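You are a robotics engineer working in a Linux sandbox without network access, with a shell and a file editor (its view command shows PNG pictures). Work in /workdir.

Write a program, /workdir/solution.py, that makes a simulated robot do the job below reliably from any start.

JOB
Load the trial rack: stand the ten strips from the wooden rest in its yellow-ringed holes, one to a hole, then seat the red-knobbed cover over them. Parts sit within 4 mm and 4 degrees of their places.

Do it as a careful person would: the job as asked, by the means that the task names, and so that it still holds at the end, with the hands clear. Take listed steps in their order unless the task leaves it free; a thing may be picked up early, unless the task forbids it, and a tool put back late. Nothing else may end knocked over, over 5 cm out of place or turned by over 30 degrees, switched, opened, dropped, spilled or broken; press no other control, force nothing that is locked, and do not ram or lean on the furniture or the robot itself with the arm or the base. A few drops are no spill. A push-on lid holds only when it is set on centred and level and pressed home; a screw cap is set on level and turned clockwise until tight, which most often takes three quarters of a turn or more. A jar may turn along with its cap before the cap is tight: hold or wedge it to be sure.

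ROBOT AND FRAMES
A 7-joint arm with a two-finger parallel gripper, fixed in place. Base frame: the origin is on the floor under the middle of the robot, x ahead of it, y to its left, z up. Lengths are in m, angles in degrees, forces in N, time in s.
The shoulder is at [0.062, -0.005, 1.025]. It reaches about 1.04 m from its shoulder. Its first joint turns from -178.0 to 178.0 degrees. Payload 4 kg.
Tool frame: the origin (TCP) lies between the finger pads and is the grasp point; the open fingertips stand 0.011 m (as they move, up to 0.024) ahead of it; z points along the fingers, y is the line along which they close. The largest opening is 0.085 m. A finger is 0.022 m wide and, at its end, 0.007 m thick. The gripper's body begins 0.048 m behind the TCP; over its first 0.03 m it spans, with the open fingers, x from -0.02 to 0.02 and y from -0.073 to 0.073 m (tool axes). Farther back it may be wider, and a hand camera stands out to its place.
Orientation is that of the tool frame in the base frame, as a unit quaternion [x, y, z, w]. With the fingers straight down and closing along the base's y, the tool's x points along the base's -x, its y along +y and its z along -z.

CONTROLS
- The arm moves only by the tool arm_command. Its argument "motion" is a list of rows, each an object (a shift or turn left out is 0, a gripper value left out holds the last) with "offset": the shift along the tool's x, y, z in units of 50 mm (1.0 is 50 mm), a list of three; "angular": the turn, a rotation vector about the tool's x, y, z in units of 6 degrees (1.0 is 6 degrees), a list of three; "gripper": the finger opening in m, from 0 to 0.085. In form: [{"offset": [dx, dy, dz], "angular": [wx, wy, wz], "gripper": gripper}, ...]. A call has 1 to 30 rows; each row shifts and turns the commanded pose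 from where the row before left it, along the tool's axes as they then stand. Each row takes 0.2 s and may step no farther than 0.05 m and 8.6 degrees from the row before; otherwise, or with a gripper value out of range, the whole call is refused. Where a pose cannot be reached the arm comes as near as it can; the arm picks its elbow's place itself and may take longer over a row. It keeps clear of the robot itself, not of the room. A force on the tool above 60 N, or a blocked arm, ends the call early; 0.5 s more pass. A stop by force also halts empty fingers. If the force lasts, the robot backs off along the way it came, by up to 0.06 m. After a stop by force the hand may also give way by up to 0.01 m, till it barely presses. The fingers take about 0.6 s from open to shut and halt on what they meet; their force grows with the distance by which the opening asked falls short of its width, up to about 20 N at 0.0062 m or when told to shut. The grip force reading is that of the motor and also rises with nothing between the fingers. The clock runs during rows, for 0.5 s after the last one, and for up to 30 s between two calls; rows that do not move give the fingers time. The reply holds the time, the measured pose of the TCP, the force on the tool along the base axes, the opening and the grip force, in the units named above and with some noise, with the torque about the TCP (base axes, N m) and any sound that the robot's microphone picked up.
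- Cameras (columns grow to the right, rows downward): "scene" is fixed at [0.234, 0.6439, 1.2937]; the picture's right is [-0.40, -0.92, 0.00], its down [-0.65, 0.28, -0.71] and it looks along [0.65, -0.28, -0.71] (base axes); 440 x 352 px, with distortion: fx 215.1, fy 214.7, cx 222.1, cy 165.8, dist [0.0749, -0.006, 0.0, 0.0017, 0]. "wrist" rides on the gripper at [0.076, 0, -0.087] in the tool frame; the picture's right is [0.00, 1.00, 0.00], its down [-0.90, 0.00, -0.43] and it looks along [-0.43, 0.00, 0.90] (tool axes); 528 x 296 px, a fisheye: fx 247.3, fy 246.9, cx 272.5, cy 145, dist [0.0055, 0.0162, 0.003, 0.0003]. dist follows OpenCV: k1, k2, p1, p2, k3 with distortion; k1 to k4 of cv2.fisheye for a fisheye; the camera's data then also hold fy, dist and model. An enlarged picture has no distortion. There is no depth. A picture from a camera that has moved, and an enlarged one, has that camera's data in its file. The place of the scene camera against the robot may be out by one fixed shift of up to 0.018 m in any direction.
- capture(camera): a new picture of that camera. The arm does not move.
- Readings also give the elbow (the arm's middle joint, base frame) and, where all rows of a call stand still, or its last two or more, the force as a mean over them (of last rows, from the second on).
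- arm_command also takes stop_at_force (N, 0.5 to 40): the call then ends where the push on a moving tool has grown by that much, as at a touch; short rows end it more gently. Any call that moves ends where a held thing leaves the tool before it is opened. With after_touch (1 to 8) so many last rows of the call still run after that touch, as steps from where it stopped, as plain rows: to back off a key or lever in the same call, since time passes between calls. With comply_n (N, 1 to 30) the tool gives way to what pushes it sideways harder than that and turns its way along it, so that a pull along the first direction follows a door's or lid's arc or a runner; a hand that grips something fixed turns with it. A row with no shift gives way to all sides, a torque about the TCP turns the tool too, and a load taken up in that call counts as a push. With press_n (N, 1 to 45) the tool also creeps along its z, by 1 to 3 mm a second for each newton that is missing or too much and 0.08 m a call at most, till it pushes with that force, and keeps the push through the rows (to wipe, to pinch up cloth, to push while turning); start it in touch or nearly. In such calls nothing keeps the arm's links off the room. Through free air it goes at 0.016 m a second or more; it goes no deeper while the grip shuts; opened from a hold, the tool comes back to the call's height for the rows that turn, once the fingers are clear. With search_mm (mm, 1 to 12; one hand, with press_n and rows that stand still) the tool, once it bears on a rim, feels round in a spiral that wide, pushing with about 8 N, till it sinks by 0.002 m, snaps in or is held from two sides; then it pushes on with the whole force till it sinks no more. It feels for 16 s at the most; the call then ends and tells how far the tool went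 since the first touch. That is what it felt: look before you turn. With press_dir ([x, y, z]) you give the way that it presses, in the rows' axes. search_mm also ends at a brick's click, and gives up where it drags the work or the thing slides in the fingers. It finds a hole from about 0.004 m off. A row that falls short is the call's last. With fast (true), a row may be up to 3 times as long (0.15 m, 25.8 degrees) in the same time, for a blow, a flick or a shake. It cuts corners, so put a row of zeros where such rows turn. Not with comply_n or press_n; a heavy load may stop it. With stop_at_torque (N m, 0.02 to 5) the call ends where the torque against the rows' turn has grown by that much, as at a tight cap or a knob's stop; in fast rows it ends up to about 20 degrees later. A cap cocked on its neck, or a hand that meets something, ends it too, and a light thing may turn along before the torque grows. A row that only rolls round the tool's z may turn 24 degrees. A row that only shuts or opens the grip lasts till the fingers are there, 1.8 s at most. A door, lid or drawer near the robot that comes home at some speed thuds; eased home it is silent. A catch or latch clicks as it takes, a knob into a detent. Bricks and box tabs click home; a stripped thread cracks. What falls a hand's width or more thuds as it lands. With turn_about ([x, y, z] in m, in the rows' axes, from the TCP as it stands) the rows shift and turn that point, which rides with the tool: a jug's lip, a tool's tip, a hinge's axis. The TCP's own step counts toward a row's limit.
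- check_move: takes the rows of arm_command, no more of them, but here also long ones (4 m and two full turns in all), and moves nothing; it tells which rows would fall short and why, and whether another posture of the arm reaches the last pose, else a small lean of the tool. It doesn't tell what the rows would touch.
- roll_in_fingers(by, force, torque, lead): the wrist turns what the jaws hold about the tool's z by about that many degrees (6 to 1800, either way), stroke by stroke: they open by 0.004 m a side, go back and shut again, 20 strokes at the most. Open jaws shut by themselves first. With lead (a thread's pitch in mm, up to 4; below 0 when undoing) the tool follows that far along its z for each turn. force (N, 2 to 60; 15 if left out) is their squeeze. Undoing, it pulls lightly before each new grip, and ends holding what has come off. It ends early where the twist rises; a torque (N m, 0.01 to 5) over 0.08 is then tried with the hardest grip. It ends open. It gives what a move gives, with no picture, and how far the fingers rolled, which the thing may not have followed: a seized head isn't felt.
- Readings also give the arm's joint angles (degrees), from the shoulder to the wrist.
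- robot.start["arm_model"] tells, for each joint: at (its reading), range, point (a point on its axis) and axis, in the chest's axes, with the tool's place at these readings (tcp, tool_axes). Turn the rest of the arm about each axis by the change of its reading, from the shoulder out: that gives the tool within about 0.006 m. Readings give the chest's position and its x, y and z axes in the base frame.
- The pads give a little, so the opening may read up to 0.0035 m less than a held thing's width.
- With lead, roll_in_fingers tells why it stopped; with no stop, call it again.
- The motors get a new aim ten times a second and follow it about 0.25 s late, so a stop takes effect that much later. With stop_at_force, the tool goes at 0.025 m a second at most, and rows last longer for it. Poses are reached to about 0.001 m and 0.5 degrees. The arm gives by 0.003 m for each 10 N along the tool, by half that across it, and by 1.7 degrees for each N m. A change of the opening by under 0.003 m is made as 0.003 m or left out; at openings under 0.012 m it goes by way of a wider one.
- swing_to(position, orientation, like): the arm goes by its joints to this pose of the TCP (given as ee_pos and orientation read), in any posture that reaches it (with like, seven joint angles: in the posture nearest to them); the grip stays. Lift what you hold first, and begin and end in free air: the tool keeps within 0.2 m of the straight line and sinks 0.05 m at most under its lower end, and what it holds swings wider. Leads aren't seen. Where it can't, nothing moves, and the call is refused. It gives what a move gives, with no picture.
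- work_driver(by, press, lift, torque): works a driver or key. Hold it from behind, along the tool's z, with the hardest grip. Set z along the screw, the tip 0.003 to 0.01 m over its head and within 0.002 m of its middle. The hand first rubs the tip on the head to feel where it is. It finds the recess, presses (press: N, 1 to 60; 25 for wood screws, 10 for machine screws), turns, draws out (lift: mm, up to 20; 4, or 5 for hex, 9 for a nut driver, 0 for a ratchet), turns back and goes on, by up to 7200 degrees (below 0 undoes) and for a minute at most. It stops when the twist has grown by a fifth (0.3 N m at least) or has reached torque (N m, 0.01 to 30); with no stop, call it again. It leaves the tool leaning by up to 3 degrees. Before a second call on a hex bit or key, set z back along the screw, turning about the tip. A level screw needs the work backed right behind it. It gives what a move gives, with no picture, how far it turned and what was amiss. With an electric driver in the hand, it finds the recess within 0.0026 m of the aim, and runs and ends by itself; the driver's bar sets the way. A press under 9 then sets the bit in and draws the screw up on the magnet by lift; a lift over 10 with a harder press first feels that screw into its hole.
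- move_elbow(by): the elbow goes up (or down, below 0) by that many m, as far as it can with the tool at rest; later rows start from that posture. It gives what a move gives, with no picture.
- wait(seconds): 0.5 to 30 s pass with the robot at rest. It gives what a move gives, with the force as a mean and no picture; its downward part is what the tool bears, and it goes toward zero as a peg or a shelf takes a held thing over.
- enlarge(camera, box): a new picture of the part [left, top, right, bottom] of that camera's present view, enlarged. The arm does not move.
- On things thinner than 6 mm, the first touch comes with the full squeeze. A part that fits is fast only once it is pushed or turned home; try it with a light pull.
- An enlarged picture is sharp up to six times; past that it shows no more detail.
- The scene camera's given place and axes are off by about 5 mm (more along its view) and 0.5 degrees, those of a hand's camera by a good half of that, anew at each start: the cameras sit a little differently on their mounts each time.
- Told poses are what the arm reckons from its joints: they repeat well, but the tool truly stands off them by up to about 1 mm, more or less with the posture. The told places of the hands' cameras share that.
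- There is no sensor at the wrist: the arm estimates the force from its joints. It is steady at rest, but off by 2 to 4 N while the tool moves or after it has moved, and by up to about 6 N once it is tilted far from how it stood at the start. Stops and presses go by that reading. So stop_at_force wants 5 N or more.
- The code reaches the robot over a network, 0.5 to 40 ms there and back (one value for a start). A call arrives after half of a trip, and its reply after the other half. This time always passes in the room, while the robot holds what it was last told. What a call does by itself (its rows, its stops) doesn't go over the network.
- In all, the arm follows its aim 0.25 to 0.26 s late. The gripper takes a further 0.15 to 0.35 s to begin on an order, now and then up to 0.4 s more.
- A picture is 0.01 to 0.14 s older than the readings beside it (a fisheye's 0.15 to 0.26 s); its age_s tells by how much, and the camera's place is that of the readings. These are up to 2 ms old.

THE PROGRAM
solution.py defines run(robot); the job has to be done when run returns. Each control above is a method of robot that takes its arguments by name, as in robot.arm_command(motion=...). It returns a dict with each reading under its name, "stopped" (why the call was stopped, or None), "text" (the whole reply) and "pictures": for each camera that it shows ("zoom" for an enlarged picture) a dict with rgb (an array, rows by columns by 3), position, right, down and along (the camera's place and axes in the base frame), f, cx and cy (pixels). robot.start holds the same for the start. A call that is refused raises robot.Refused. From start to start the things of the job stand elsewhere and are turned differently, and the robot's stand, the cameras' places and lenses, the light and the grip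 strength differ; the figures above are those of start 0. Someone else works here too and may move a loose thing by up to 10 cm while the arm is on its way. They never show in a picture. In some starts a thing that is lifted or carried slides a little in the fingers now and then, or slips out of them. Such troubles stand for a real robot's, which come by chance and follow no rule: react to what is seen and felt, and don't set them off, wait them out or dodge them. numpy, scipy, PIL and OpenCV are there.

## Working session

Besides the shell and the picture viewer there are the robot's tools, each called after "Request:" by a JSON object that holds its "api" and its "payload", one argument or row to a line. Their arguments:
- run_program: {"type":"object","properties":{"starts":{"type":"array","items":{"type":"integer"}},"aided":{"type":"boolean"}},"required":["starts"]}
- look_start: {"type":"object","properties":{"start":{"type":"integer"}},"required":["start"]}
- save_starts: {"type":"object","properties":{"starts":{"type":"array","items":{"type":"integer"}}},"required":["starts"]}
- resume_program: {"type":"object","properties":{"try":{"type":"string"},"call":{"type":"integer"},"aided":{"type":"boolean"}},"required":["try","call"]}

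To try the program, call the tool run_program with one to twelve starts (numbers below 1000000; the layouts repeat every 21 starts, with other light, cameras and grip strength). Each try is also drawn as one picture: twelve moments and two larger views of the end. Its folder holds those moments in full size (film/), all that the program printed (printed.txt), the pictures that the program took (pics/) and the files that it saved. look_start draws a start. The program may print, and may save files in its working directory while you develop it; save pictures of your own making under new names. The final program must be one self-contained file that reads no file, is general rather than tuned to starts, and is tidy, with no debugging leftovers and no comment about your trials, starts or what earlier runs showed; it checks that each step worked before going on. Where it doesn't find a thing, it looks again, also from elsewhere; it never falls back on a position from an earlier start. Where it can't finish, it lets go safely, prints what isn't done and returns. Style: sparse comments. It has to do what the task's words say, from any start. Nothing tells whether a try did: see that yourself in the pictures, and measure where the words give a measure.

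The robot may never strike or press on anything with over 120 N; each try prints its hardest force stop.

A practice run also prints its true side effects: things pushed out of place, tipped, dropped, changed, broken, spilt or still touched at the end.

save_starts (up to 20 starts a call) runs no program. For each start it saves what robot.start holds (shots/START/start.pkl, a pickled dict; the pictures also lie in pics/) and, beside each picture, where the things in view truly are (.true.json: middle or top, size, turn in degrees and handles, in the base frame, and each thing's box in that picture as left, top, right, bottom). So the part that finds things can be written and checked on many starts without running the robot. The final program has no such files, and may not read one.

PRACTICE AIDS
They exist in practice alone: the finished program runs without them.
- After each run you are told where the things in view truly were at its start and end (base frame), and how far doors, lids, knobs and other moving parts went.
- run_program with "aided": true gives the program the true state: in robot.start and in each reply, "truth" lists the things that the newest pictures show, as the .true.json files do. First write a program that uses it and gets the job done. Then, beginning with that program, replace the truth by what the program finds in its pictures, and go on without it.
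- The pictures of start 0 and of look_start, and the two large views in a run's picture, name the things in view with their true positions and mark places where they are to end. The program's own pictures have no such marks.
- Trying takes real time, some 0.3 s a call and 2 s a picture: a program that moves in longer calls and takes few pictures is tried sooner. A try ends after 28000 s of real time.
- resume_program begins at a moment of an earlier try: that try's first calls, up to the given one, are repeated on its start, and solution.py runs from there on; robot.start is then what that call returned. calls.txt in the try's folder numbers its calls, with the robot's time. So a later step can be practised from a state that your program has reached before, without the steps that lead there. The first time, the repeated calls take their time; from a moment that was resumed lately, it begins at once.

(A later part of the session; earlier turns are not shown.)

Request:
{"api": "run_program", "payload": {
  "starts": [148,149,150,151,152,153,154,155,156,157,158,159]
}}

```text
start 148: the program ran to its end; ended at 441 s after 229 calls; force stops 0; side effects: none; picture: runs/029_start148/film.png
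truly, at the start (base frame, m): trial rack middle [0.692, 0.111, 0.775], turned 102.0 degrees; test strip middle [0.646, -0.138, 0.779], turned -11.0 degrees; test strip middle [0.64, -0.166, 0.779], turned -5.0 degrees; test strip middle [0.753, -0.096, 0.779], turned -5.0 degrees; test strip middle [0.752, -0.124, 0.779], turned -6.0 degrees; test strip middle [0.745, -0.152, 0.779], turned -8.0 degrees; test strip middle [0.743, -0.18, 0.779], turned -10.0 degrees; trial cover middle [0.606, 0.37, 0.782], turned 98.0 degrees
truly, at the end (base frame, m): trial rack middle [0.692, 0.111, 0.775], turned 102.0 degrees; test strip middle [0.665, 0.056, 0.789], turned 22.0 degrees; test strip middle [0.66, 0.081, 0.789], turned -48.0 degrees; test strip middle [0.654, 0.106, 0.789], turned 22.0 degrees; test strip middle [0.648, 0.131, 0.789], turned -51.0 degrees; test strip middle [0.642, 0.155, 0.789], turned -53.0 degrees; trial cover middle [0.692, 0.11, 0.824], turned 102.0 degrees; spare strip middle [0.846, 0.195, 0.755], turned 91.0 degrees; spare strip middle [0.856, 0.207, 0.755], turned 93.0 degrees; wooden rest middle [0.7, -0.117, 0.764], turned -98.0 degrees; top-up tub middle [0.88, 0.2, 0.775], turned 88.0 degrees; spare strip middle [0.866, 0.206, 0.755], turned 90.0 degrees; spare strip middle [0.876, 0.208, 0.755], turned 93.0 degrees; spare strip middle [0.886, 0.193, 0.755], turned 92.0 degrees; spare strip middle [0.895, 0.182, 0.755], turned 90.0 degrees; flask cup middle [0.82, 0.425, 0.982], turned 90.0 degrees

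start 149: the program ran to its end; ended at 434 s after 226 calls; force stops 0; side effects: none; picture: runs/029_start149/film.png
truly, at the start (base frame, m): trial rack middle [0.561, 0.116, 0.775], turned -167.0 degrees; test strip middle [0.642, -0.039, 0.779], turned -4.0 degrees; test strip middle [0.638, -0.067, 0.779], turned -7.0 degrees; test strip middle [0.632, -0.094, 0.779], turned -6.0 degrees; test strip middle [0.632, -0.122, 0.779], turned -9.0 degrees; test strip middle [0.627, -0.15, 0.779], turned -3.0 degrees; test strip middle [0.741, -0.049, 0.779], turned -7.0 degrees; test strip middle [0.737, -0.077, 0.779], turned -3.0 degrees; test strip middle [0.737, -0.105, 0.779], turned -4.0 degrees; test strip middle [0.731, -0.132, 0.779], turned -6.0 degrees; test strip middle [0.73, -0.16, 0.779], turned -8.0 degrees; trial cover middle [0.611, 0.353, 0.782], turned -95.0 degrees
truly, at the end (base frame, m): trial rack middle [0.561, 0.116, 0.775], turned -167.0 degrees; test strip middle [0.566, 0.078, 0.789], turned 114.0 degrees; test strip middle [0.542, 0.071, 0.789], turned 87.0 degrees; test strip middle [0.516, 0.067, 0.789], turned 114.0 degrees; test strip middle [0.591, 0.084, 0.789], turned 114.0 degrees; trial cover middle [0.561, 0.117, 0.824], turned -167.0 degrees; wooden rest middle [0.685, -0.1, 0.764], turned -96.0 degrees; spare strip middle [0.816, 0.256, 0.755], turned 90.0 degrees; top-up tub middle [0.83, 0.25, 0.775], turned 88.0 degrees; spare strip middle [0.826, 0.258, 0.755], turned 93.0 degrees; spare strip middle [0.836, 0.243, 0.755], turned 92.0 degrees; spare strip middle [0.845, 0.232, 0.755], turned 90.0 degrees; spare strip middle [0.855, 0.239, 0.755], turned 89.0 degrees; flask cup middle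 [0.77, 0.475, 0.982], turned 90.0 degrees; spare strip middle [0.865, 0.236, 0.755], turned 87.0 degrees

start 150: the program ran to its end; ended at 441 s after 222 calls; force stops 0; side effects: none; picture: runs/029_start150/film.png
truly, at the start (base frame, m): trial rack middle [0.681, 0.199, 0.775], turned -163.0 degrees; test strip middle [0.668, 0.046, 0.779], turned 2.0 degrees; test strip middle [0.666, 0.018, 0.779], turned -1.0 degrees; test strip middle [0.663, -0.01, 0.779], turned -1.0 degrees; test strip middle [0.666, -0.038, 0.779], turned -3.0 degrees; test strip middle [0.664, -0.066, 0.779], turned 3.0 degrees; test strip middle [0.767, 0.046, 0.779], turned -1.0 degrees; test strip middle [0.766, 0.018, 0.779], turned 3.0 degrees; test strip middle [0.769, -0.01, 0.779], turned 2.0 degrees; test strip middle [0.766, -0.038, 0.779], turned 0.0 degrees; test strip middle [0.767, -0.066, 0.779], turned -3.0 degrees; trial cover middle [0.688, 0.45, 0.782], turned -73.0 degrees; wooden rest middle [0.716, -0.01, 0.764], turned -90.0 degrees
truly, at the end (base frame, m): trial rack middle [0.681, 0.199, 0.775], turned -163.0 degrees; test strip middle [0.665, 0.154, 0.789], turned 90.0 degrees; test strip middle [0.64, 0.145, 0.789], turned 102.0 degrees; test strip middle [0.689, 0.162, 0.789], turned 102.0 degrees; test strip middle [0.713, 0.168, 0.789], turned 90.0 degrees; trial cover middle [0.681, 0.201, 0.824], turned -163.0 degrees; wooden rest middle [0.716, -0.01, 0.764], turned -90.0 degrees; spare strip middle [0.906, 0.307, 0.755], turned 93.0 degrees; spare strip middle [0.916, 0.306, 0.755], turned 90.0 degrees; top-up tub middle [0.93, 0.3, 0.775], turned 88.0 degrees; spare strip middle [0.926, 0.308, 0.755], turned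 93.0 degrees; spare strip middle [0.935, 0.293, 0.755], turned 92.0 degrees; spare strip middle [0.945, 0.282, 0.755], turned 90.0 degrees; flask cup middle [0.87, 0.525, 0.982], turned 90.0 degrees; spare strip middle [0.955, 0.289, 0.755], turned 89.0 degrees; spare strip middle [0.965, 0.286, 0.755], turned 87.0 degrees

start 151: the program ran to its end; ended at 459 s after 232 calls; force stops 0; side effects: none; picture: runs/029_start151/film.png
truly, at the start (base frame, m): trial rack middle [0.706, 0.271, 0.775], turned -98.0 degrees; test strip middle [0.632, 0.055, 0.779], turned 23.0 degrees; test strip middle [0.641, 0.029, 0.779], turned 20.0 degrees; test strip middle [0.648, 0.001, 0.779], turned 20.0 degrees; test strip middle [0.66, -0.024, 0.779], turned 18.0 degrees; test strip middle [0.668, -0.051, 0.779], turned 24.0 degrees; test strip middle [0.725, 0.091, 0.779], turned 19.0 degrees; test strip middle [0.733, 0.064, 0.779], turned 24.0 degrees; test strip middle [0.746, 0.039, 0.779], turned 23.0 degrees; test strip middle [0.753, 0.012, 0.779], turned 21.0 degrees; test strip middle [0.765, -0.014, 0.779], turned 18.0 degrees; trial cover middle [0.695, 0.538, 0.782], turned -110.0 degrees; wooden rest middle [0.697, 0.02, 0.764], turned -69.0 degrees
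truly, at the end (base frame, m): trial rack middle [0.706, 0.271, 0.775], turned -98.0 degrees; test strip middle [0.739, 0.237, 0.789], turned -176.0 degrees; test strip middle [0.743, 0.261, 0.789], turned -92.0 degrees; test strip middle [0.752, 0.313, 0.789], turned -93.0 degrees; trial cover middle [0.706, 0.272, 0.824], turned -98.0 degrees; wooden rest middle [0.697, 0.02, 0.764], turned -69.0 degrees; spare strip middle [0.906, 0.407, 0.755], turned 93.0 degrees; top-up tub middle [0.93, 0.4, 0.775], turned 88.0 degrees; spare strip middle [0.916, 0.406, 0.755], turned 90.0 degrees; spare strip middle [0.926, 0.408, 0.755], turned 93.0 degrees; spare strip middle [0.935, 0.393, 0.755], turned 92.0 degrees; spare strip middle [0.945, 0.382, 0.755], turned 90.0 degrees; spare strip middle [0.955, 0.389, 0.755], turned 89.0 degrees; spare strip middle [0.965, 0.386, 0.755], turned 87.0 degrees; flask cup middle [0.87, 0.625, 0.982], turned 90.0 degrees; digital scale middle [1.03, 0.2, 0.759], turned 90.0 degrees

start 152: the program ran to its end; ended at 541 s after 252 calls; force stops 0; side effects: none; picture: runs/029_start152/film.png
truly, at the start (base frame, m): trial rack middle [0.673, 0.165, 0.775], turned 89.0 degrees; test strip middle [0.595, -0.028, 0.779], turned 23.0 degrees; test strip middle [0.603, -0.055, 0.779], turned 20.0 degrees; test strip middle [0.611, -0.082, 0.779], turned 20.0 degrees; test strip middle [0.623, -0.107, 0.779], turned 18.0 degrees; test strip middle [0.63, -0.134, 0.779], turned 24.0 degrees; test strip middle [0.688, 0.007, 0.779], turned 19.0 degrees; test strip middle [0.696, -0.019, 0.779], turned 24.0 degrees; test strip middle [0.709, -0.044, 0.779], turned 23.0 degrees; test strip middle [0.716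, -0.072, 0.779], turned 21.0 degrees; test strip middle [0.727, -0.097, 0.779], turned 18.0 degrees; trial cover middle [0.694, 0.474, 0.782], turned -111.0 degrees
truly, at the end (base frame, m): trial rack middle [0.673, 0.165, 0.775], turned 89.0 degrees; test strip middle [0.633, 0.117, 0.789], turned 77.0 degrees; test strip middle [0.633, 0.143, 0.789], turned 18.0 degrees; test strip middle [0.634, 0.168, 0.789], turned 18.0 degrees; test strip middle [0.633, 0.193, 0.789], turned 18.0 degrees; test strip middle [0.634, 0.219, 0.789], turned 18.0 degrees; trial cover middle [0.673, 0.163, 0.824], turned -91.0 degrees; wooden rest middle [0.66, -0.063, 0.764], turned -69.0 degrees; spare strip middle [0.916, 0.306, 0.755], turned 90.0 degrees; top-up tub middle [0.93, 0.3, 0.775], turned 88.0 degrees; spare strip middle [0.926, 0.308, 0.755], turned 93.0 degrees; spare strip middle [0.936, 0.292, 0.755], turned 92.0 degrees; spare strip middle [0.945, 0.281, 0.755], turned 90.0 degrees; spare strip middle [0.955, 0.289, 0.755], turned 89.0 degrees; spare strip middle [0.965, 0.286, 0.755], turned 87.0 degrees; flask cup middle [0.87, 0.525, 0.982], turned 90.0 degrees

start 153: the program ran to its end; ended at 475 s after 233 calls; force stops 0; side effects: none; picture: runs/029_start153/film.png
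truly, at the start (base frame, m): trial rack middle [0.722, 0.187, 0.775], turned -91.0 degrees; test strip middle [0.597, -0.002, 0.779], turned 26.0 degrees; test strip middle [0.606, -0.029, 0.779], turned 23.0 degrees; test strip middle [0.615, -0.055, 0.779], turned 23.0 degrees; test strip middle [0.628, -0.08, 0.779], turned 21.0 degrees; test strip middle [0.638, -0.107, 0.779], turned 27.0 degrees; test strip middle [0.72, -0.04, 0.779], turned 24.0 degrees; test strip middle [0.733, -0.065, 0.779], turned 21.0 degrees; trial cover middle [0.637, 0.476, 0.782], turned -173.0 degrees
truly, at the end (base frame, m): trial rack middle [0.722, 0.187, 0.775], turned -91.0 degrees; test strip middle [0.76, 0.131, 0.789], turned -176.0 degrees; test strip middle [0.76, 0.159, 0.789], turned -176.0 degrees; test strip middle [0.761, 0.183, 0.789], turned -176.0 degrees; test strip middle [0.761, 0.234, 0.789], turned -176.0 degrees; trial cover middle [0.723, 0.187, 0.824], turned 89.0 degrees; spare strip middle [0.846, 0.295, 0.755], turned 91.0 degrees; spare strip middle [0.856, 0.307, 0.755], turned 93.0 degrees; top-up tub middle [0.88, 0.3, 0.775], turned 88.0 degrees; wooden rest middle [0.663, -0.034, 0.764], turned -66.0 degrees; spare strip middle [0.866, 0.306, 0.755], turned 90.0 degrees; spare strip middle [0.885, 0.293, 0.755], turned 92.0 degrees; spare strip middle [0.876, 0.308, 0.755], turned 93.0 degrees; spare strip middle [0.895, 0.282, 0.755], turned 90.0 degrees; spare strip middle [0.905, 0.289, 0.755], turned 89.0 degrees; spare strip middle [0.915, 0.286, 0.755], turned 87.0 degrees

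start 154: the program ran to its end; ended at 484 s after 255 calls; force stops 0; side effects: none; picture: runs/029_start154/film.png
truly, at the start (base frame, m): trial rack middle [0.486, -0.47, 0.775], turned 84.0 degrees; test strip middle [0.327, -0.553, 0.779], turned -111.0 degrees; test strip middle [0.301, -0.541, 0.779], turned -114.0 degrees; test strip middle [0.277, -0.527, 0.779], turned -113.0 degrees; test strip middle [0.25, -0.519, 0.779], turned -115.0 degrees; test strip middle [0.225, -0.506, 0.779], turned -109.0 degrees; test strip middle [0.289, -0.644, 0.779], turned -114.0 degrees; test strip middle [0.263, -0.633, 0.779], turned -110.0 degrees; test strip middle [0.237, -0.624, 0.779], turned -110.0 degrees; test strip middle [0.212, -0.611, 0.779], turned -113.0 degrees; test strip middle [0.185, -0.602, 0.779], turned -115.0 degrees; trial cover middle [0.78, -0.478, 0.782], turned 81.0 degrees; wooden rest middle [0.257, -0.576, 0.764], turned 158.0 degrees
truly, at the end (base frame, m): trial rack middle [0.486, -0.47, 0.775], turned 84.0 degrees; test strip middle [0.45, -0.437, 0.789], turned 16.0 degrees; test strip middle [0.448, -0.463, 0.789], turned 16.0 degrees; test strip middle [0.446, -0.487, 0.789], turned 16.0 degrees; test strip middle [0.442, -0.513, 0.789], turned 16.0 degrees; trial cover middle [0.486, -0.471, 0.824], turned 84.0 degrees; wooden rest middle [0.257, -0.576, 0.764], turned 158.0 degrees; spare strip middle [0.607, -0.706, 0.755], turned 3.0 degrees; spare strip middle [0.606, -0.716, 0.755], turned 0.0 degrees; top-up tub middle [0.6, -0.73, 0.775], turned -2.0 degrees; spare strip middle [0.608, -0.726, 0.755], turned 3.0 degrees; spare strip middle [0.592, -0.736, 0.755], turned 2.0 degrees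; spare strip middle [0.581, -0.745, 0.755], turned 0.0 degrees; spare strip middle [0.589, -0.755, 0.755], turned -1.0 degrees; spare strip middle [0.586, -0.765, 0.755], turned -3.0 degrees; flask cup middle [0.825, -0.67, 0.982], turned 0.0 degrees

start 155: the program ran to its end; ended at 440 s after 223 calls; force stops 0; side effects: none; picture: runs/029_start155/film.png
truly, at the start (base frame, m): trial rack middle [0.711, 0.168, 0.775], turned -166.0 degrees; test strip middle [0.648, -0.041, 0.779], turned -2.0 degrees; test strip middle [0.645, -0.069, 0.779], turned -2.0 degrees; test strip middle [0.647, -0.097, 0.779], turned -4.0 degrees; test strip middle [0.644, -0.125, 0.779], turned 2.0 degrees; test strip middle [0.748, -0.127, 0.779], turned -4.0 degrees; trial cover middle [0.683, 0.402, 0.782], turned -169.0 degrees
truly, at the end (base frame, m): trial rack middle [0.711, 0.168, 0.775], turned -166.0 degrees; test strip middle [0.716, 0.129, 0.789], turned 90.0 degrees; test strip middle [0.691, 0.122, 0.789], turned 90.0 degrees; test strip middle [0.667, 0.116, 0.789], turned 90.0 degrees; test strip middle [0.741, 0.135, 0.789], turned 90.0 degrees; test strip middle [0.766, 0.141, 0.789], turned 83.0 degrees; trial cover middle [0.71, 0.167, 0.824], turned -166.0 degrees; wooden rest middle [0.698, -0.07, 0.764], turned -91.0 degrees; spare strip middle [0.906, 0.307, 0.755], turned 93.0 degrees; top-up tub middle [0.93, 0.3, 0.775], turned 88.0 degrees; spare strip middle [0.916, 0.306, 0.755], turned 90.0 degrees; spare strip middle [0.926, 0.308, 0.755], turned 93.0 degrees; spare strip middle [0.935, 0.293, 0.755], turned 92.0 degrees; spare strip middle [0.945, 0.282, 0.755], turned 90.0 degrees; spare strip middle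 [0.955, 0.289, 0.755], turned 89.0 degrees; spare strip middle [0.965, 0.286, 0.755], turned 87.0 degrees

start 156: the program ran to its end; ended at 437 s after 222 calls; force stops 0; side effects: none; picture: runs/029_start156/film.png
truly, at the start (base frame, m): trial rack middle [0.637, 0.186, 0.775], turned -90.0 degrees; test strip middle [0.548, 0.028, 0.779], turned -6.0 degrees; test strip middle [0.543, 0.0, 0.779], turned -9.0 degrees; test strip middle [0.536, -0.027, 0.779], turned -8.0 degrees; test strip middle [0.535, -0.055, 0.779], turned -10.0 degrees; test strip middle [0.529, -0.083, 0.779], turned -5.0 degrees; test strip middle [0.646, 0.014, 0.779], turned -9.0 degrees; test strip middle [0.641, -0.013, 0.779], turned -5.0 degrees; test strip middle [0.64, -0.041, 0.779], turned -6.0 degrees; test strip middle [0.634, -0.069, 0.779], turned -8.0 degrees; trial cover middle [0.606, 0.417, 0.782], turned -83.0 degrees; wooden rest middle [0.588, -0.034, 0.764], turned -98.0 degrees
truly, at the end (base frame, m): trial rack middle [0.637, 0.186, 0.775], turned -90.0 degrees; test strip middle [0.675, 0.158, 0.789], turned 175.0 degrees; test strip middle [0.676, 0.131, 0.789], turned -101.0 degrees; test strip middle [0.677, 0.232, 0.789], turned 175.0 degrees; test strip middle [0.675, 0.181, 0.789], turned 175.0 degrees; trial cover middle [0.636, 0.186, 0.824], turned -90.0 degrees; wooden rest middle [0.588, -0.034, 0.764], turned -98.0 degrees; spare strip middle [0.856, 0.307, 0.755], turned 93.0 degrees; spare strip middle [0.866, 0.306, 0.755], turned 90.0 degrees; top-up tub middle [0.88, 0.3, 0.775], turned 88.0 degrees; spare strip middle [0.876, 0.308, 0.755], turned 93.0 degrees; spare strip middle [0.885, 0.293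, 0.755], turned 92.0 degrees; spare strip middle [0.895, 0.282, 0.755], turned 90.0 degrees; spare strip middle [0.905, 0.289, 0.755], turned 89.0 degrees; flask cup middle [0.82, 0.525, 0.982], turned 90.0 degrees; spare strip middle [0.915, 0.286, 0.755], turned 87.0 degrees

start 157: the program ran to its end; ended at 444 s after 222 calls; force stops 0; side effects: none; picture: runs/029_start157/film.png
truly, at the start (base frame, m): trial rack middle [0.724, 0.093, 0.775], turned 87.0 degrees; test strip middle [0.684, -0.098, 0.779], turned -31.0 degrees; test strip middle [0.667, -0.121, 0.779], turned -35.0 degrees; test strip middle [0.649, -0.143, 0.779], turned -34.0 degrees; test strip middle [0.636, -0.167, 0.779], turned -36.0 degrees; test strip middle [0.619, -0.19, 0.779], turned -30.0 degrees; test strip middle [0.75, -0.175, 0.779], turned -30.0 degrees; test strip middle [0.737, -0.2, 0.779], turned -31.0 degrees; test strip middle [0.719, -0.222, 0.779], turned -33.0 degrees; test strip middle [0.705, -0.246, 0.779], turned -36.0 degrees; trial cover middle [0.693, 0.366, 0.782], turned -83.0 degrees
truly, at the end (base frame, m): trial rack middle [0.724, 0.093, 0.775], turned 87.0 degrees; test strip middle [0.685, 0.097, 0.789], turned 62.0 degrees; test strip middle [0.684, 0.072, 0.789], turned -1.0 degrees; test strip middle [0.682, 0.046, 0.789], turned 61.0 degrees; test strip middle [0.689, 0.148, 0.789], turned -1.0 degrees; test strip middle [0.687, 0.123, 0.789], turned -1.0 degrees; trial cover middle [0.723, 0.092, 0.824], turned -93.0 degrees; spare strip middle [0.906, 0.207, 0.755], turned 93.0 degrees; top-up tub middle [0.93, 0.2, 0.775], turned 88.0 degrees; spare strip middle [0.916, 0.206, 0.755], turned 90.0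 degrees; wooden rest middle [0.693, -0.172, 0.764], turned -123.0 degrees; spare strip middle [0.926, 0.208, 0.755], turned 93.0 degrees; spare strip middle [0.936, 0.193, 0.755], turned 92.0 degrees; spare strip middle [0.945, 0.182, 0.755], turned 90.0 degrees; spare strip middle [0.955, 0.189, 0.755], turned 89.0 degrees; flask cup middle [0.87, 0.425, 0.982], turned 90.0 degrees

start 158: the program ran to its end; ended at 437 s after 221 calls; force stops 0; side effects: none; picture: runs/029_start158/film.png
truly, at the start (base frame, m): trial rack middle [0.653, 0.136, 0.775], turned -80.0 degrees; test strip middle [0.652, -0.038, 0.779], turned -17.0 degrees; test strip middle [0.641, -0.064, 0.779], turned -20.0 degrees; test strip middle [0.63, -0.09, 0.779], turned -19.0 degrees; test strip middle [0.623, -0.117, 0.779], turned -21.0 degrees; test strip middle [0.612, -0.143, 0.779], turned -16.0 degrees; test strip middle [0.746, -0.07, 0.779], turned -20.0 degrees; test strip middle [0.736, -0.096, 0.779], turned -16.0 degrees; test strip middle [0.729, -0.123, 0.779], turned -17.0 degrees; test strip middle [0.717, -0.149, 0.779], turned -19.0 degrees; test strip middle [0.71, -0.176, 0.779], turned -21.0 degrees; trial cover middle [0.634, 0.403, 0.782], turned 121.0 degrees; wooden rest middle [0.68, -0.107, 0.764], turned -109.0 degrees
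truly, at the end (base frame, m): trial rack middle [0.653, 0.136, 0.775], turned -80.0 degrees; test strip middle [0.696, 0.114, 0.789], turned 99.0 degrees; test strip middle [0.701, 0.089, 0.789], turned 99.0 degrees; test strip middle [0.682, 0.189, 0.789], turned 84.0 degrees; test strip middle [0.687, 0.164, 0.789], turned 99.0 degrees; test strip middle [0.692, 0.14, 0.789], turned 99.0 degrees; trial cover middle [0.651, 0.134, 0.824], turned 100.0 degrees; wooden rest middle [0.68, -0.107, 0.764], turned -109.0 degrees; spare strip middle [0.856, 0.257, 0.755], turned 93.0 degrees; spare strip middle [0.866, 0.256, 0.755], turned 90.0 degrees; top-up tub middle [0.88, 0.25, 0.775], turned 88.0 degrees; spare strip middle [0.876, 0.258, 0.755], turned 93.0 degrees; spare strip middle [0.886, 0.243, 0.755], turned 92.0 degrees; spare strip middle [0.895, 0.232, 0.755], turned 90.0 degrees; spare strip middle [0.905, 0.239, 0.755], turned 89.0 degrees; spare strip middle [0.915, 0.236, 0.755], turned 87.0 degrees

start 159: the program ran to its end; ended at 448 s after 228 calls; force stops 0; side effects: none; picture: runs/029_start159/film.png
truly, at the start (base frame, m): trial rack middle [0.564, 0.127, 0.775], turned -76.0 degrees; test strip middle [0.546, -0.044, 0.779], turned -22.0 degrees; test strip middle [0.534, -0.069, 0.779], turned -25.0 degrees; test strip middle [0.52, -0.094, 0.779], turned -24.0 degrees; test strip middle [0.51, -0.12, 0.779], turned -26.0 degrees; test strip middle [0.497, -0.145, 0.779], turned -21.0 degrees; test strip middle [0.637, -0.084, 0.779], turned -25.0 degrees; test strip middle [0.625, -0.109, 0.779], turned -21.0 degrees; test strip middle [0.616, -0.136, 0.779], turned -22.0 degrees; test strip middle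 [0.602, -0.16, 0.779], turned -24.0 degrees; test strip middle [0.592, -0.186, 0.779], turned -26.0 degrees; trial cover middle [0.598, 0.403, 0.782], turned 98.0 degrees; flask cup middle [0.77, 0.475, 0.982], turned 90.0 degrees; vacuum flask middle [0.77, 0.475, 0.876], turned 90.0 degrees
truly, at the end (base frame, m): trial rack middle [0.564, 0.127, 0.775], turned -76.0 degrees; test strip middle [0.608, 0.109, 0.789], turned 174.0 degrees; test strip middle [0.614, 0.084, 0.789], turned -97.0 degrees; test strip middle [0.589, 0.183, 0.789], turned -97.0 degrees; test strip middle [0.596, 0.158, 0.789], turned 174.0 degrees; test strip middle [0.603, 0.133, 0.789], turned 174.0 degrees; trial cover middle [0.564, 0.126, 0.824], turned 105.0 degrees; wooden rest middle [0.568, -0.115, 0.764], turned -114.0 degrees; spare strip middle [0.816, 0.256, 0.755], turned 90.0 degrees; top-up tub middle [0.83, 0.25, 0.775], turned 88.0 degrees; spare strip middle [0.826, 0.258, 0.755], turned 93.0 degrees; spare strip middle [0.836, 0.243, 0.755], turned 92.0 degrees; spare strip middle [0.845, 0.232, 0.755], turned 90.0 degrees; spare strip middle [0.855, 0.239, 0.755], turned 89.0 degrees; flask cup middle [0.77, 0.475, 0.982], turned 90.0 degrees; spare strip middle [0.865, 0.236, 0.755], turned 87.0 degrees
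```

```bash
cd /workdir; cp solution.py /tmp/solution_v029.py; cp solution.py good_v029.txt; cp -r src /tmp/src_v029; ls runs/029_start148/pics | grep png | tail -14 | tr '\n' ' '; cat runs/029_start148/pics/$(ls runs/029_start148/pics | grep zoom.json | tail -1) | head -c 700; echo; wc -c runs/029*/printed.txt | tr '\n' ' '; for d in runs/029*; do echo -n "$(basename $d): "; grep -c enlarge $d/calls.txt | tr '\n' ' '; grep -c capture $d/calls.txt; done | tr '\n' ';'
```

```text
188_zoom.png 194_zoom.png 198_zoom.png 207_zoom.png 213_zoom.png 217_zoom.png 226_zoom.png 231_zoom.png 236_zoom.png 240_zoom.png 242_wrist.png 252_wrist.png 257_wrist.png 265_zoom.png {"position": [0.6945, 0.1101, 1.115], "right": [0.1756, -0.9845, -0.0045], "down": [-0.9844, -0.1756, 0.0086], "along": [-0.0093, 0.0029, -1.0], "f": 438.4, "cx": 262.6, "cy": 266.4, "age_s": 0.198}
0 runs/029_start148/printed.txt 0 runs/029_start149/printed.txt 0 runs/029_start150/printed.txt 0 runs/029_start151/printed.txt 0 runs/029_start152/printed.txt 0 runs/029_start153/printed.txt 0 runs/029_start154/printed.txt 0 runs/029_start155/printed.txt 0 runs/029_start156/printed.txt 0 runs/029_start157/printed.txt 0 runs/029_start158/printed.txt 0 runs/029_start159/printed.txt 0 total 029_start148: 39 4;029_start149: 38 4;029_start150: 37 4;029_start151: 37 5;029_start152: 42 6;029_start153: 38 4;029_start154: 44 6;029_start155: 37 4;029_start156: 37 4;029_start157: 37 4;029_start158: 37 4;029_start159: 37 5;
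```

```bash
cd /workdir && ls runs | tail -15 && cat dev/lib.py | head -60 && ls runs/029_start148 && ls runs/029_start148/pics | tail -20
```

```text
027_start143
028_start146
028_start147
029_start148
029_start149
029_start150
029_start151
029_start152
029_start153
029_start154
029_start155
029_start156
029_start157
029_start158
029_start159
import pickle,glob,sys,cv2,numpy as np
sys.path.insert(0,'/workdir')
def load(f):
    d=pickle.load(open(f,'rb'))
    if isinstance(d,dict) and 'picture' in d and np.ndim(d['picture']['rgb'])<3: d['picture']['rgb']=cv2.imdecode(d['picture']['rgb'],1)
    return d
def tile(ims,cols,sc=1,names=None,out='/workdir/m1.png'):
    h=max(i.shape[0] for i in ims); w=max(i.shape[1] for i in ims); T=[]
    for k,i in enumerate(ims):
        i=np.nan_to_num(i)
        if i.ndim==2: i=np.dstack([i]*3)
        t=np.zeros((h,w,3),np.uint8); t[:i.shape[0],:i.shape[1]]=np.clip(i,0,255)
        t=cv2.resize(t,None,fx=sc,fy=sc,interpolation=cv2.INTER_AREA if sc<1 else cv2.INTER_CUBIC)
        if names: cv2.putText(t,str(names[k]),(2,12),0,0.42,(255,255,0),1)
        T.append(t)
    while len(T)%cols: T.append(T[0]*0)
    cv2.imwrite(out,np.vstack([np.hstack(T[i:i+cols]) for i in range(0,len(T),cols)])[...,::-1])
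def nm(f): return f.split('/')[-2].split('_')[1][5:]+'/'+f.split('/')[-1][:-4]
import types
def build():
    src=''.join(open(f'/workdir/src/{n}.py').read() for n in ('a_core','b_vision','c_task'))
    m=types.ModuleType('S'); m.note=print; m.check=lambda *a:None; exec(compile(src,'S','exec'),m.__dict__); return m
S=build(); globals().update({k:v for k,v in S.__dict__.items() if not k.startswith('__')})
np.set_printoptions(precision=2,suppress=True,linewidth=170)
def get(T,name): return [t for t in T if t['name']==name]
calls.txt
film
film.png
pics
printed.txt
solution.py
213_zoom.json
213_zoom.png
217_zoom.json
217_zoom.png
226_zoom.json
226_zoom.png
231_zoom.json
231_zoom.png
236_zoom.json
236_zoom.png
240_zoom.json
240_zoom.png
242_wrist.json
242_wrist.png
252_wrist.json
252_wrist.png
257_wrist.json
257_wrist.png
265_zoom.json
265_zoom.png
```

```bash
cd /workdir && cat src/c_task.py
```

```text
CARRY_HEIGHT = TABLE + 0.22
CLEAR_HEIGHT = TABLE + 0.34
WIDE, AJAR, NARROW = 0.085, 0.05, 0.013


def require(condition, failure):
    if not condition:
        raise Trouble(failure)


def square(centre, half):
    return around(centre, half, 2 * half).reshape(-1, 3)


def strip_grasp(strip, lean):
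    """The pads astride the strip's rear end, short of the rail."""
    R = attitude(strip.heading, lean)
    inset = 0.011 - 0.009 / np.tan(np.radians(lean))
    return strip([inset - LENGTH / 2, 0, -0.010]) - R @ PAD_HEEL, R


def knob_grasp(cover, heading, lean):
    R = attitude(heading, lean)
    p = cover([0, 0, 0.016]) - R @ [0, 0, 0.016]
    return p + UP * (cover.centre[2] + 0.005 - (p + R @ PAD_HEEL)[2]), R


def carried(pose, source, target):
    """The tool's pose when what it holds has gone from source to target."""
    turn = spin(target.heading - source.heading)
    return target.centre + turn @ (pose[0] - source.centre), turn @ pose[1]


class Job:
    def __init__(self, robot):
        self.arm = Arm(robot)
        self.eye = Eye(self.arm)
        self.kinematics = self.arm.kinematics
        self.rack = self.rest = self.cover = self.approach = self.held = None
        for camera in ('wrist', 'scene'):
            self.rest = self.rest or find_rest(View(robot.start['pictures'][camera]), self.kinematics.shoulder, 0.95)
        self.bearing = self.kinematics.bearing(self.rest.centre if self.rest else self.arm.p)
        self.strips, self.missed, self.filled = [], [], set()

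    def holds_strip(self):
        return 0.0012 < self.arm.gap < 0.008

    def holds_cover(self):
        return abs(self.arm.gap - KNOB_WIDTH) < 0.005

    # Looking

    def look_from(self, p, R, height=CARRY_HEIGHT):
        return self.arm.travel(p, R, height, None if self.holds_strip() else WIDE)

    def look_down(self, point, distance=0.28, half=0.13, height=CARRY_HEIGHT):
        poses = [looking_at(point, self.kinematics.bearing(point), lean, distance) for lean in (25, 30, 35, 15, 5)]
        self.look_from(*poses[np.minimum(self.kinematics.margin(poses), 5).argmax()], height)
        return self.eye.close(square(point, half))

    def search(self, finder, name):
        """Look over the table from one bearing after another."""
        for offset in (0, 25, -25, 55, -55, 90, -90, 130, -130):
            bearing = self.bearing + offset
            p = np.r_[self.kinematics.shoulder[:2], CLEAR_HEIGHT + 0.03] + 0.47 * level(bearing)
            if self.look_from(p, attitude(bearing, 33), CLEAR_HEIGHT):
                view = self.eye.wide()
                self.rest = self.rest or find_rest(view, view.origin, 0.5)
                self.cover = self.cover or find_cover(view, view.origin, 0.5)
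                found = finder(view, view.origin, 0.5)
                if found:
                    return found
        raise Trouble(f'the {name} is not to be seen')

    def locate_rack(self):
        for attempt in range(4):
            if attempt or not self.rack:
                self.rack = self.search(find_rings, 'rack')
            view = self.look_down(self.rack(RINGS.mean(0)))
            rack = find_rings(view, self.rack.centre, 0.2)
            if rack:
                rack = track_rack(view, max(rack, turned_round(rack), key=lambda r: rack_contrast(view, r)))
            if rack and rack_contrast(view, rack) > 0.08:
                self.rack, self.bearing = rack, self.kinematics.bearing(rack.centre)
                check('rack', rack)  # DEV
                return view
        raise Trouble('the rings of the rack do not show')

    def locate_rest(self, distance):
        for attempt in range(4):
            if attempt or not self.rest:
                self.rest = self.search(find_rest, 'wooden rest')
            for _ in range(2):
                view = self.look_down(self.rest.centre + 0.02 * UP, distance)
                aim, self.rest = self.rest, find_rest(view, self.rest.centre, 0.2)
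                if not self.rest:
                    break
                if np.linalg.norm(self.rest.centre - aim.centre) < 0.025:
                    self.strips = find_strips(view, self.rest)
                    check('rest', self.rest, len(self.strips))  # DEV
                    return
        raise Trouble('the wooden rest does not show')

    def locate_cover(self):
        for attempt in range(4):
            if attempt or not self.cover:
                self.cover = self.search(find_cover, 'cover')
            for _ in range(2):
                aim, self.cover = self.cover, self.sight_cover(self.cover.centre)
                if not self.cover:
                    break
                if np.linalg.norm(self.cover.centre - aim.centre) < 0.025:
                    check('cover', self.cover)  # DEV
                    return
        raise Trouble('the cover does not show')

    def sight_cover(self, spot):
        """The cover near that spot, whether it stands on the table or on the rack."""
        view = self.look_down(spot, 0.29, 0.135, CLEAR_HEIGHT)
        for rim in sorted((RESTING_RIM, SEATED_RIM, SEATED_RIM + COVER_OVERLAP), key=lambda z: abs(z - spot[2])):
            cover = find_cover(view, spot, 0.15, rim)
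            cover = cover and fit_outline(view, cover, COVER_HALF, 0.02)
            if cover:
                return cover
        return None

    def calibrate(self):
        for _ in range(3):
            views = [self.locate_rack()]
            self.rest = self.rest or self.search(find_rest, 'wooden rest')
            self.choose_approach()
            rings = self.rack(RINGS)
            for heading, lean in ((self.bearing - 0.4 * wrap(self.approach - self.bearing), 20), (self.approach, -25)):
                self.look_from(*looking_at(rings.mean(0), heading, lean, 0.22))
                views.append(self.eye.close(rings, 22))
            result = fit_mount(views, self.rack)
            if result:
                self.eye.mount, self.rack = result
                note('mount', np.round(self.eye.mount * [1e3, 1e3, 1e3, 57.3, 57.3, 57.3], 2))  # DEV
                check('rack', self.rack)  # DEV
                return
        raise Trouble('the views of the rack do not agree')

    # Taking strips

    def outward(self, strip):
        """The same place, headed away from the robot."""
        bearing = self.kinematics.bearing(strip.centre)
        return Place(*strip.centre, bearing + wrap(strip.heading - bearing, 180))

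    def next_strip(self):
        """A strip and the lean to take it with: the least often missed, then the steepest, then the farthest."""
        def rank(option):
            strip, lean = option
            misses = sum(strip_distance(spot, strip) < 0.005 for spot in self.missed)
            return -misses, lean, np.linalg.norm(strip.centre - self.kinematics.shoulder)

        options = [(strip, lean) for strip in self.strips for lean in (45, 42, 39, 36, 33, 30, 27)]
        poses = [strip_grasp(self.outward(strip), lean) for strip, lean in options]
        margins = self.kinematics.margin([(p + rise * UP, R) for p, R in poses for rise in (0, 0.04)])
        options = [option for option, margin in zip(options, margins.reshape(-1, 2).min(1)) if margin > 3]
        require(options, 'the strips are out of reach')
        strip, lean = max(options, key=rank)
        self.strips.remove(strip)
        return self.outward(strip), lean

    def take_strip(self, expected, lean):
        arm = self.arm
        p, R = strip_grasp(expected, lean)
        if not arm.travel(p + 0.035 * UP, R, CARRY_HEIGHT, NARROW):
            return False
        strip = fit_strip(self.eye.close(expected([[-0.042, 0, 0], [0.042, 0, 0]])), expected, 0.006)
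        check('strip', strip, lean)  # DEV
        if not strip or np.linalg.norm(strip.centre - expected.centre) > 0.005:
            return False
        p, R = strip_grasp(strip, lean)
        if not (arm.move(p + 0.022 * UP, R) and arm.feel([(p + 0.003 * UP, 0.005), (p, 0.0015)], 12)):
            return False
        arm.grip(0)
        if not self.holds_strip():
            arm.grip(NARROW)
            return False
        p, R = arm.pose
        self.held = Held((strip([-LENGTH / 2, 0, 0]) - p) @ R * [1, 0, 1], level(strip.heading) @ R * [1, 0, 1])
        arm.rise_to(p[2] + 0.03, step=0.01)
        return self.holds_strip()

    def lay_back(self, place):
        arm = self.arm
        R = attitude(place.heading, self.held.lean)
        p = place.centre - R @ self.held([LENGTH / 2, 0, 0])
        arm.travel(p + 0.035 * UP, R, CARRY_HEIGHT)
        arm.feel([(np.r_[arm.p[:2], p[2]], 0.0015)], 9)
        note('LAID BACK at', round((arm.p - p)[2] / MM, 1), arm.gap)  # DEV
        arm.grip(NARROW)
        arm.move(arm.p + 0.035 * UP, step=0.01)

    # Standing strips

    def choose_approach(self):
        """The side of the rack on which the hand stays while it holds a strip upright."""
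        side = np.sign(wrap(self.kinematics.bearing(self.rest.centre) - self.bearing))
        headings = self.bearing + side * np.array([110, 120, 100, 130, 90, 145, 75, 160])
        corners = self.rack(RINGS[[0, 4, 5, 9]]) + 0.05 * UP
        poses = [(p, attitude(heading, lean)) for heading in headings for p in corners for lean in (-45, -58)]
        margins = self.kinematics.margin(poses).reshape(len(headings), -1).min(1)
        self.approach = headings[np.minimum(margins, 12).argmax()]
        note('approach', round(self.approach - self.bearing), np.round(margins))  # DEV

    def next_hole(self):
        """The free hole farthest from the hand, so that the hand never passes over a standing strip."""
        return min(set(range(len(RINGS))) - self.filled, key=lambda i: self.rack(RINGS[i]) @ level(self.approach))

    def upright(self, tip):
        R = attitude(self.approach, self.held.lean - 90)
        return tip - R @ self.held.tip, R

    def insertion_depth(self, p, R):
        """How far the tool may go down from this pose, at which the tip is level with the plate."""
        corner = p + R @ CAMERA_CORNER
        beside = np.any(np.abs(self.rack.local(corner)[:2]) > RACK_HALF + 0.03)
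        floor = RAIL_TOP + 0.008 if beside else RACK_TOP + 0.006
        return min((p + R @ PAD_TOE)[2] - RACK_TOP - 0.0025, corner[2] - floor, HOLE_DEPTH - 0.0005)

    def aiming_pose(self, number, attempt):
        """The tip near its hole, where no standing strip lies behind it in the picture."""
        stubs = (self.rack(RINGS[list(self.filled)])[:, None] + np.outer(np.linspace(0, 0.022, 8), UP)).reshape(-1, 3)
        tip = self.held(lattice(np.linspace(0.048, 0.078, 8), [0])[:, 0])
        poses = []
        for back in (0, 0.015, 0.03, 0.045, 0.06):
            for side in (0, 0.007, -0.007, 0.013, -0.013):
                p, R = self.upright(self.rack(RINGS[number]) + spin(self.approach) @ [back, side, 0.026])
                if np.all(unit(tip - LENS) @ unit((stubs - p) @ R - LENS).T < np.cos(0.05)):
                    poses.append((p, R))
        return poses[attempt % len(poses)] if poses else (p, R)

    def aim(self, number):
        """Measure the strip and the rings in one picture; None for what does not show."""
        p, R = self.arm.pose
        hole = self.rack(RINGS[number])
        rings = [ring for ring in self.rack(RINGS) if np.linalg.norm(ring - hole) < 0.03]
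        view = self.eye.close([*(p + self.held([[-0.010, 0, 0], [0.075, 0, 0]]) @ R.T), *rings], 16)
        return measure_held(view, (p, R), self.held), track_rack(view, self.rack)

    def insert(self, number, dodge):
        """Lower the strip into its hole. Tells whether it is deep enough to be let go."""
        arm = self.arm
        p, R = self.upright(self.rack(RINGS[number]) + spin(self.approach) @ dodge)
        depth = self.insertion_depth(p, R)
        if not arm.move(p + 0.005 * UP, R, step=0.008, settle=2):
            return False
        if arm.feel([(p - 0.004 * UP, 0.001), (p - (depth - 0.003) * UP, 0.004), (p - depth * UP, 0.0015)], 9):
            return True
        note('   touch at', round((p - arm.p)[2] / MM, 1), arm.reading['wrist_force'])  # DEV
        if p[2] - arm.p[2] < 0.004 or not self.holds_strip():
            return False
        return arm.feel([(p - depth * UP, 0.002)], 12) or p[2] - arm.p[2] > min(depth, 0.038) - 0.004

    def stand(self):
        """Bring the held strip to the next hole. Tells whether it then stands there."""
        arm = self.arm
        dodges = [(0, 0, 0), (0, 0, 0), (1.3, 0, 0), (-1.3, 0, 0), (0, 0.9, 0), (0, -0.9, 0)]
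        away = True
        for attempt in range(12):
            number = self.next_hole()
            pose = self.aiming_pose(number, attempt)
            if away:
                arm.travel(*pose, CARRY_HEIGHT)
            else:
                arm.rise_to(pose[0][2], step=0.008)
                arm.move(*pose, settle=SETTLE)
            if not self.holds_strip():
                note('LOST', arm.pose[0])  # DEV
                arm.grip(NARROW)
                return self.stands(number)
            if not dodges:
                break
            measured, rack = self.aim(number)
            away = rack is None
            if away:
                self.locate_rack()
                self.choose_approach()
            elif measured:
                drift = np.linalg.norm(measured.tip - self.held.tip)
                self.rack, self.held = rack, measured
                check('held', self.held, arm.pose, self.rack(RINGS[number]))  # DEV
                if drift < 0.003 and self.insert(number, np.array(dodges.pop(0)) * MM):
                    note('   released at', round((self.upright(self.rack(RINGS[number]))[0] - arm.pose[0])[2] / MM, 1))  # DEV
                    arm.grip(NARROW)
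                    arm.move(arm.p + 0.055 * UP, step=0.012, settle=SETTLE)
                    return self.stands(number)
        return False

    def stands(self, number):
        """Look whether a strip stands in that hole, and count the hole as filled if so."""
        for shift in (0, 0.012, -0.024):
            if shift:
                self.arm.move(self.arm.p + shift * level(self.approach + 90), settle=SETTLE)
            view = self.eye.close(square(self.rack(RINGS[number]) + 0.01 * UP, 0.022), 10)
            if stands_in(view, (track_rack(view, self.rack) or self.rack)(RINGS[number])):
                self.filled.add(number)
                return True
        return False

    def load_strips(self):
        while len(self.filled) < len(RINGS):
            require(len(self.missed) < 8, 'too many tries with the strips have failed')
            for distance in (0.28, 0.24, 0.32):
                if not self.strips:
                    self.locate_rest(distance)
                    self.choose_approach()
            require(self.strips, 'no strip is left on the rails')
            strip, lean = self.next_strip()
            try:
                if not (self.take_strip(strip, lean) and self.stand()):
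                    self.missed.append(strip.centre)
                    self.strips = []
            finally:
                if self.holds_strip():
                    self.lay_back(strip)

    # The cover

    def cover_route(self, source, target):
        """Places of the cover: up, toward the robot and so clear of what stands behind it, across, and over target."""
        height = max(source.centre[2] + 0.02, RACK_TOP + 0.045 + COVER_WALL)
        back = [place.centre - 0.05 * level(self.kinematics.bearing(place.centre)) for place in (source, target)]
        spots = [source.centre, back[0], np.mean(back, 0), back[1], target.centre]
        headings = [source.heading] * 3 + [target.heading] * 2
        return [Place(*spot[:2], height, heading) for spot, heading in zip(spots, headings)]

    def turned_like_cover(self, place):
        """The same place, headed the way that needs the least turn of the wrist."""
        here, there = (self.kinematics.bearing(spot.centre) for spot in (self.cover, place))
        heading = self.cover.heading + there - here
        return Place(*place.centre, heading + wrap(place.heading - heading, 180))

    def take_cover(self, target):
        """Grip the knob so that the hand can also bring the cover to the target."""
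        arm, cover = self.arm, self.cover
        here, there = (self.kinematics.bearing(place.centre) for place in (cover, target))
        twist = wrap(target.heading - cover.heading - there + here)
        route = [cover, *self.cover_route(cover, target), target]
        grips = [(here - share * twist, lean) for lean in (15, 22, 30) for share in (0.5, 0.25, 0)]
        poses = [carried(knob_grasp(cover, *grip), cover, place) for grip in grips for place in route]
        margins = self.kinematics.margin(poses).reshape(len(grips), -1).min(1)
        grip = grips[np.minimum(margins, 6).argmax()]
        note('cover grip', round(twist), np.round([grip[0] - here, grip[1]]), np.round(margins))  # DEV
        p, R = knob_grasp(cover, *grip)
        if not arm.move(p + 0.06 * UP, R, grip=AJAR, settle=SETTLE):
            return False
        cover = fit_outline(self.eye.wide(), cover, COVER_HALF)
        check('cover', cover)  # DEV
        if not cover or np.linalg.norm(cover.centre - self.cover.centre) > 0.006:
            return False
        p, R = knob_grasp(cover, *grip)
        if not (arm.move(p + 0.03 * UP) and arm.feel([(p, 0.004)], 12)):
            return False
        arm.grip(0)
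        self.cover = cover
        return self.holds_cover()

    def move_cover(self, place, step=0.025):
        arm = self.arm
        before = Place(*arm.p, heading_of(arm.R[:, 0]))
        arrived = arm.move(*carried((arm.p, arm.R), self.cover, place), step=step, turn=5)
        after = Place(*arm.p, heading_of(arm.R[:, 0]))
        self.cover = Place(*after(before.local(self.cover.centre)), self.cover.heading + after.heading - before.heading)
        return arrived and self.holds_cover()

    def sink_cover(self, rim, step):
        """Straight down to that height of the rim. Tells whether the way was free."""
        arm, start = self.arm, self.arm.p
        free = arm.feel([(start + (rim - self.cover.centre[2]) * UP, step)], 12)
        self.cover = Place(*(self.cover.centre + arm.p - start), self.cover.heading)
        return free

    def carry_cover(self, target):
        """Carry the cover over the target and lower it until it bears. Tells whether it went down fully."""
        if not (self.holds_cover() and all(self.move_cover(place) for place in self.cover_route(self.cover, target))):
            return False
        for rise, step in ((COVER_OVERLAP + 0.008, 0.003), (-0.007, 0.0015)):
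            self.arm.move(self.arm.p, settle=2)
            self.cover = fit_outline(self.eye.wide(), self.cover, COVER_HALF, 0.01) or self.cover
            check('cover', self.cover)  # DEV
            if not self.move_cover(Place(*target.centre[:2], self.cover.centre[2] - 0.002, target.heading), 0.012):
                return False
            if not self.sink_cover(target.centre[2] + rise, step):
                break
        note('   cover bears at', round((self.cover.centre - target.centre)[2] / MM, 1), self.arm.reading['wrist_force'])  # DEV
        return self.cover.centre[2] < target.centre[2] + 0.003

    def shift_cover(self, *targets):
        """Take the cover to the first of these places at which it goes down fully, and let it go."""
        targets = [self.turned_like_cover(target) for target in targets]
        if self.take_cover(targets[0]) and not any(self.carry_cover(target) for target in targets):
            if self.holds_cover():
                self.sink_cover(RESTING_RIM - 0.005, 0.003)
        self.arm.grip(AJAR)
        self.arm.move(self.arm.p + 0.05 * UP, step=0.012)

    def seat_cover(self):
        for _ in range(6):
            self.locate_rack()
            self.locate_cover()
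            home = self.cover
            self.shift_cover(Place(*self.rack.centre[:2], SEATED_RIM, self.rack.heading), home)
            self.locate_cover()
            if abs(self.cover.centre[2] - SEATED_RIM) < 0.003:
                return
            if self.cover.centre[2] > RESTING_RIM + 0.01:
                self.shift_cover(home)
        raise Trouble('the cover does not go down over the rack')


def run(robot):
    job = Job(robot)
    try:
        job.calibrate()
        job.load_strips()
        job.seat_cover()
    except Trouble as trouble:
        print(f'Not done: {trouble}. {len(job.filled)} of {len(RINGS)} strips stand; the cover is not seated.')
    job.arm.rise_to(CARRY_HEIGHT)
```

```bash
cd /workdir && for s in 148 149 150 151 152 153 154 155 156 157 158 159; do echo -n "$s: "; ls runs/029_start$s/pics | grep png | tail -16 | sed 's/.png//; s/_zoom/z/; s/_wrist/W/; s/_scene/S/' | tr '\n' ' '; echo; done; echo; head -5 runs/029_start152/calls.txt | cut -c1-200
```

```text
148: 175z 179z 188z 194z 198z 207z 213z 217z 226z 231z 236z 240z 242W 252W 257W 265z 
149: 171z 176z 185z 190z 196z 205z 210z 215z 223z 229z 233z 237z 239W 250W 254W 263z 
150: 168z 173z 182z 187z 192z 201z 206z 211z 219z 225z 229z 233z 235W 246W 250W 259z 
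151: 177z 187z 192z 197z 206z 211z 216z 225z 231z 235z 239W 242z 245W 255W 259W 268z 
152: 211z 220z 223z 228z 232z 237W 240z 242W 251z 256z 260z 264z 266W 277W 281W 289z 
153: 179z 189z 191z 196z 201z 210z 216z 220z 230z 236z 240z 244z 246W 257W 261W 270z 
154: 214z 218z 227z 232z 237z 241W 244z 246W 257z 261z 264z 268z 270W 281W 285W 294z 
155: 168z 173z 182z 187z 192z 201z 206z 211z 219z 225z 229z 233z 235W 246W 250W 259z 
156: 168z 172z 181z 187z 191z 200z 206z 210z 220z 225z 229z 234z 236W 246W 251W 259z 
157: 168z 173z 182z 187z 192z 201z 206z 211z 219z 225z 229z 233z 235W 246W 250W 259z 
158: 167z 172z 181z 186z 191z 200z 205z 210z 218z 224z 228z 232z 234W 245W 249W 258z 
159: 174z 183z 189z 194z 202z 208z 213z 223z 228z 232z 237W 240z 242W 253W 257W 265z 

1 4.1 s arm_command
2 11.7 s swing_to
3 13.2 s arm_command
4 13.2 s capture
5 16.2 s swing_to
```

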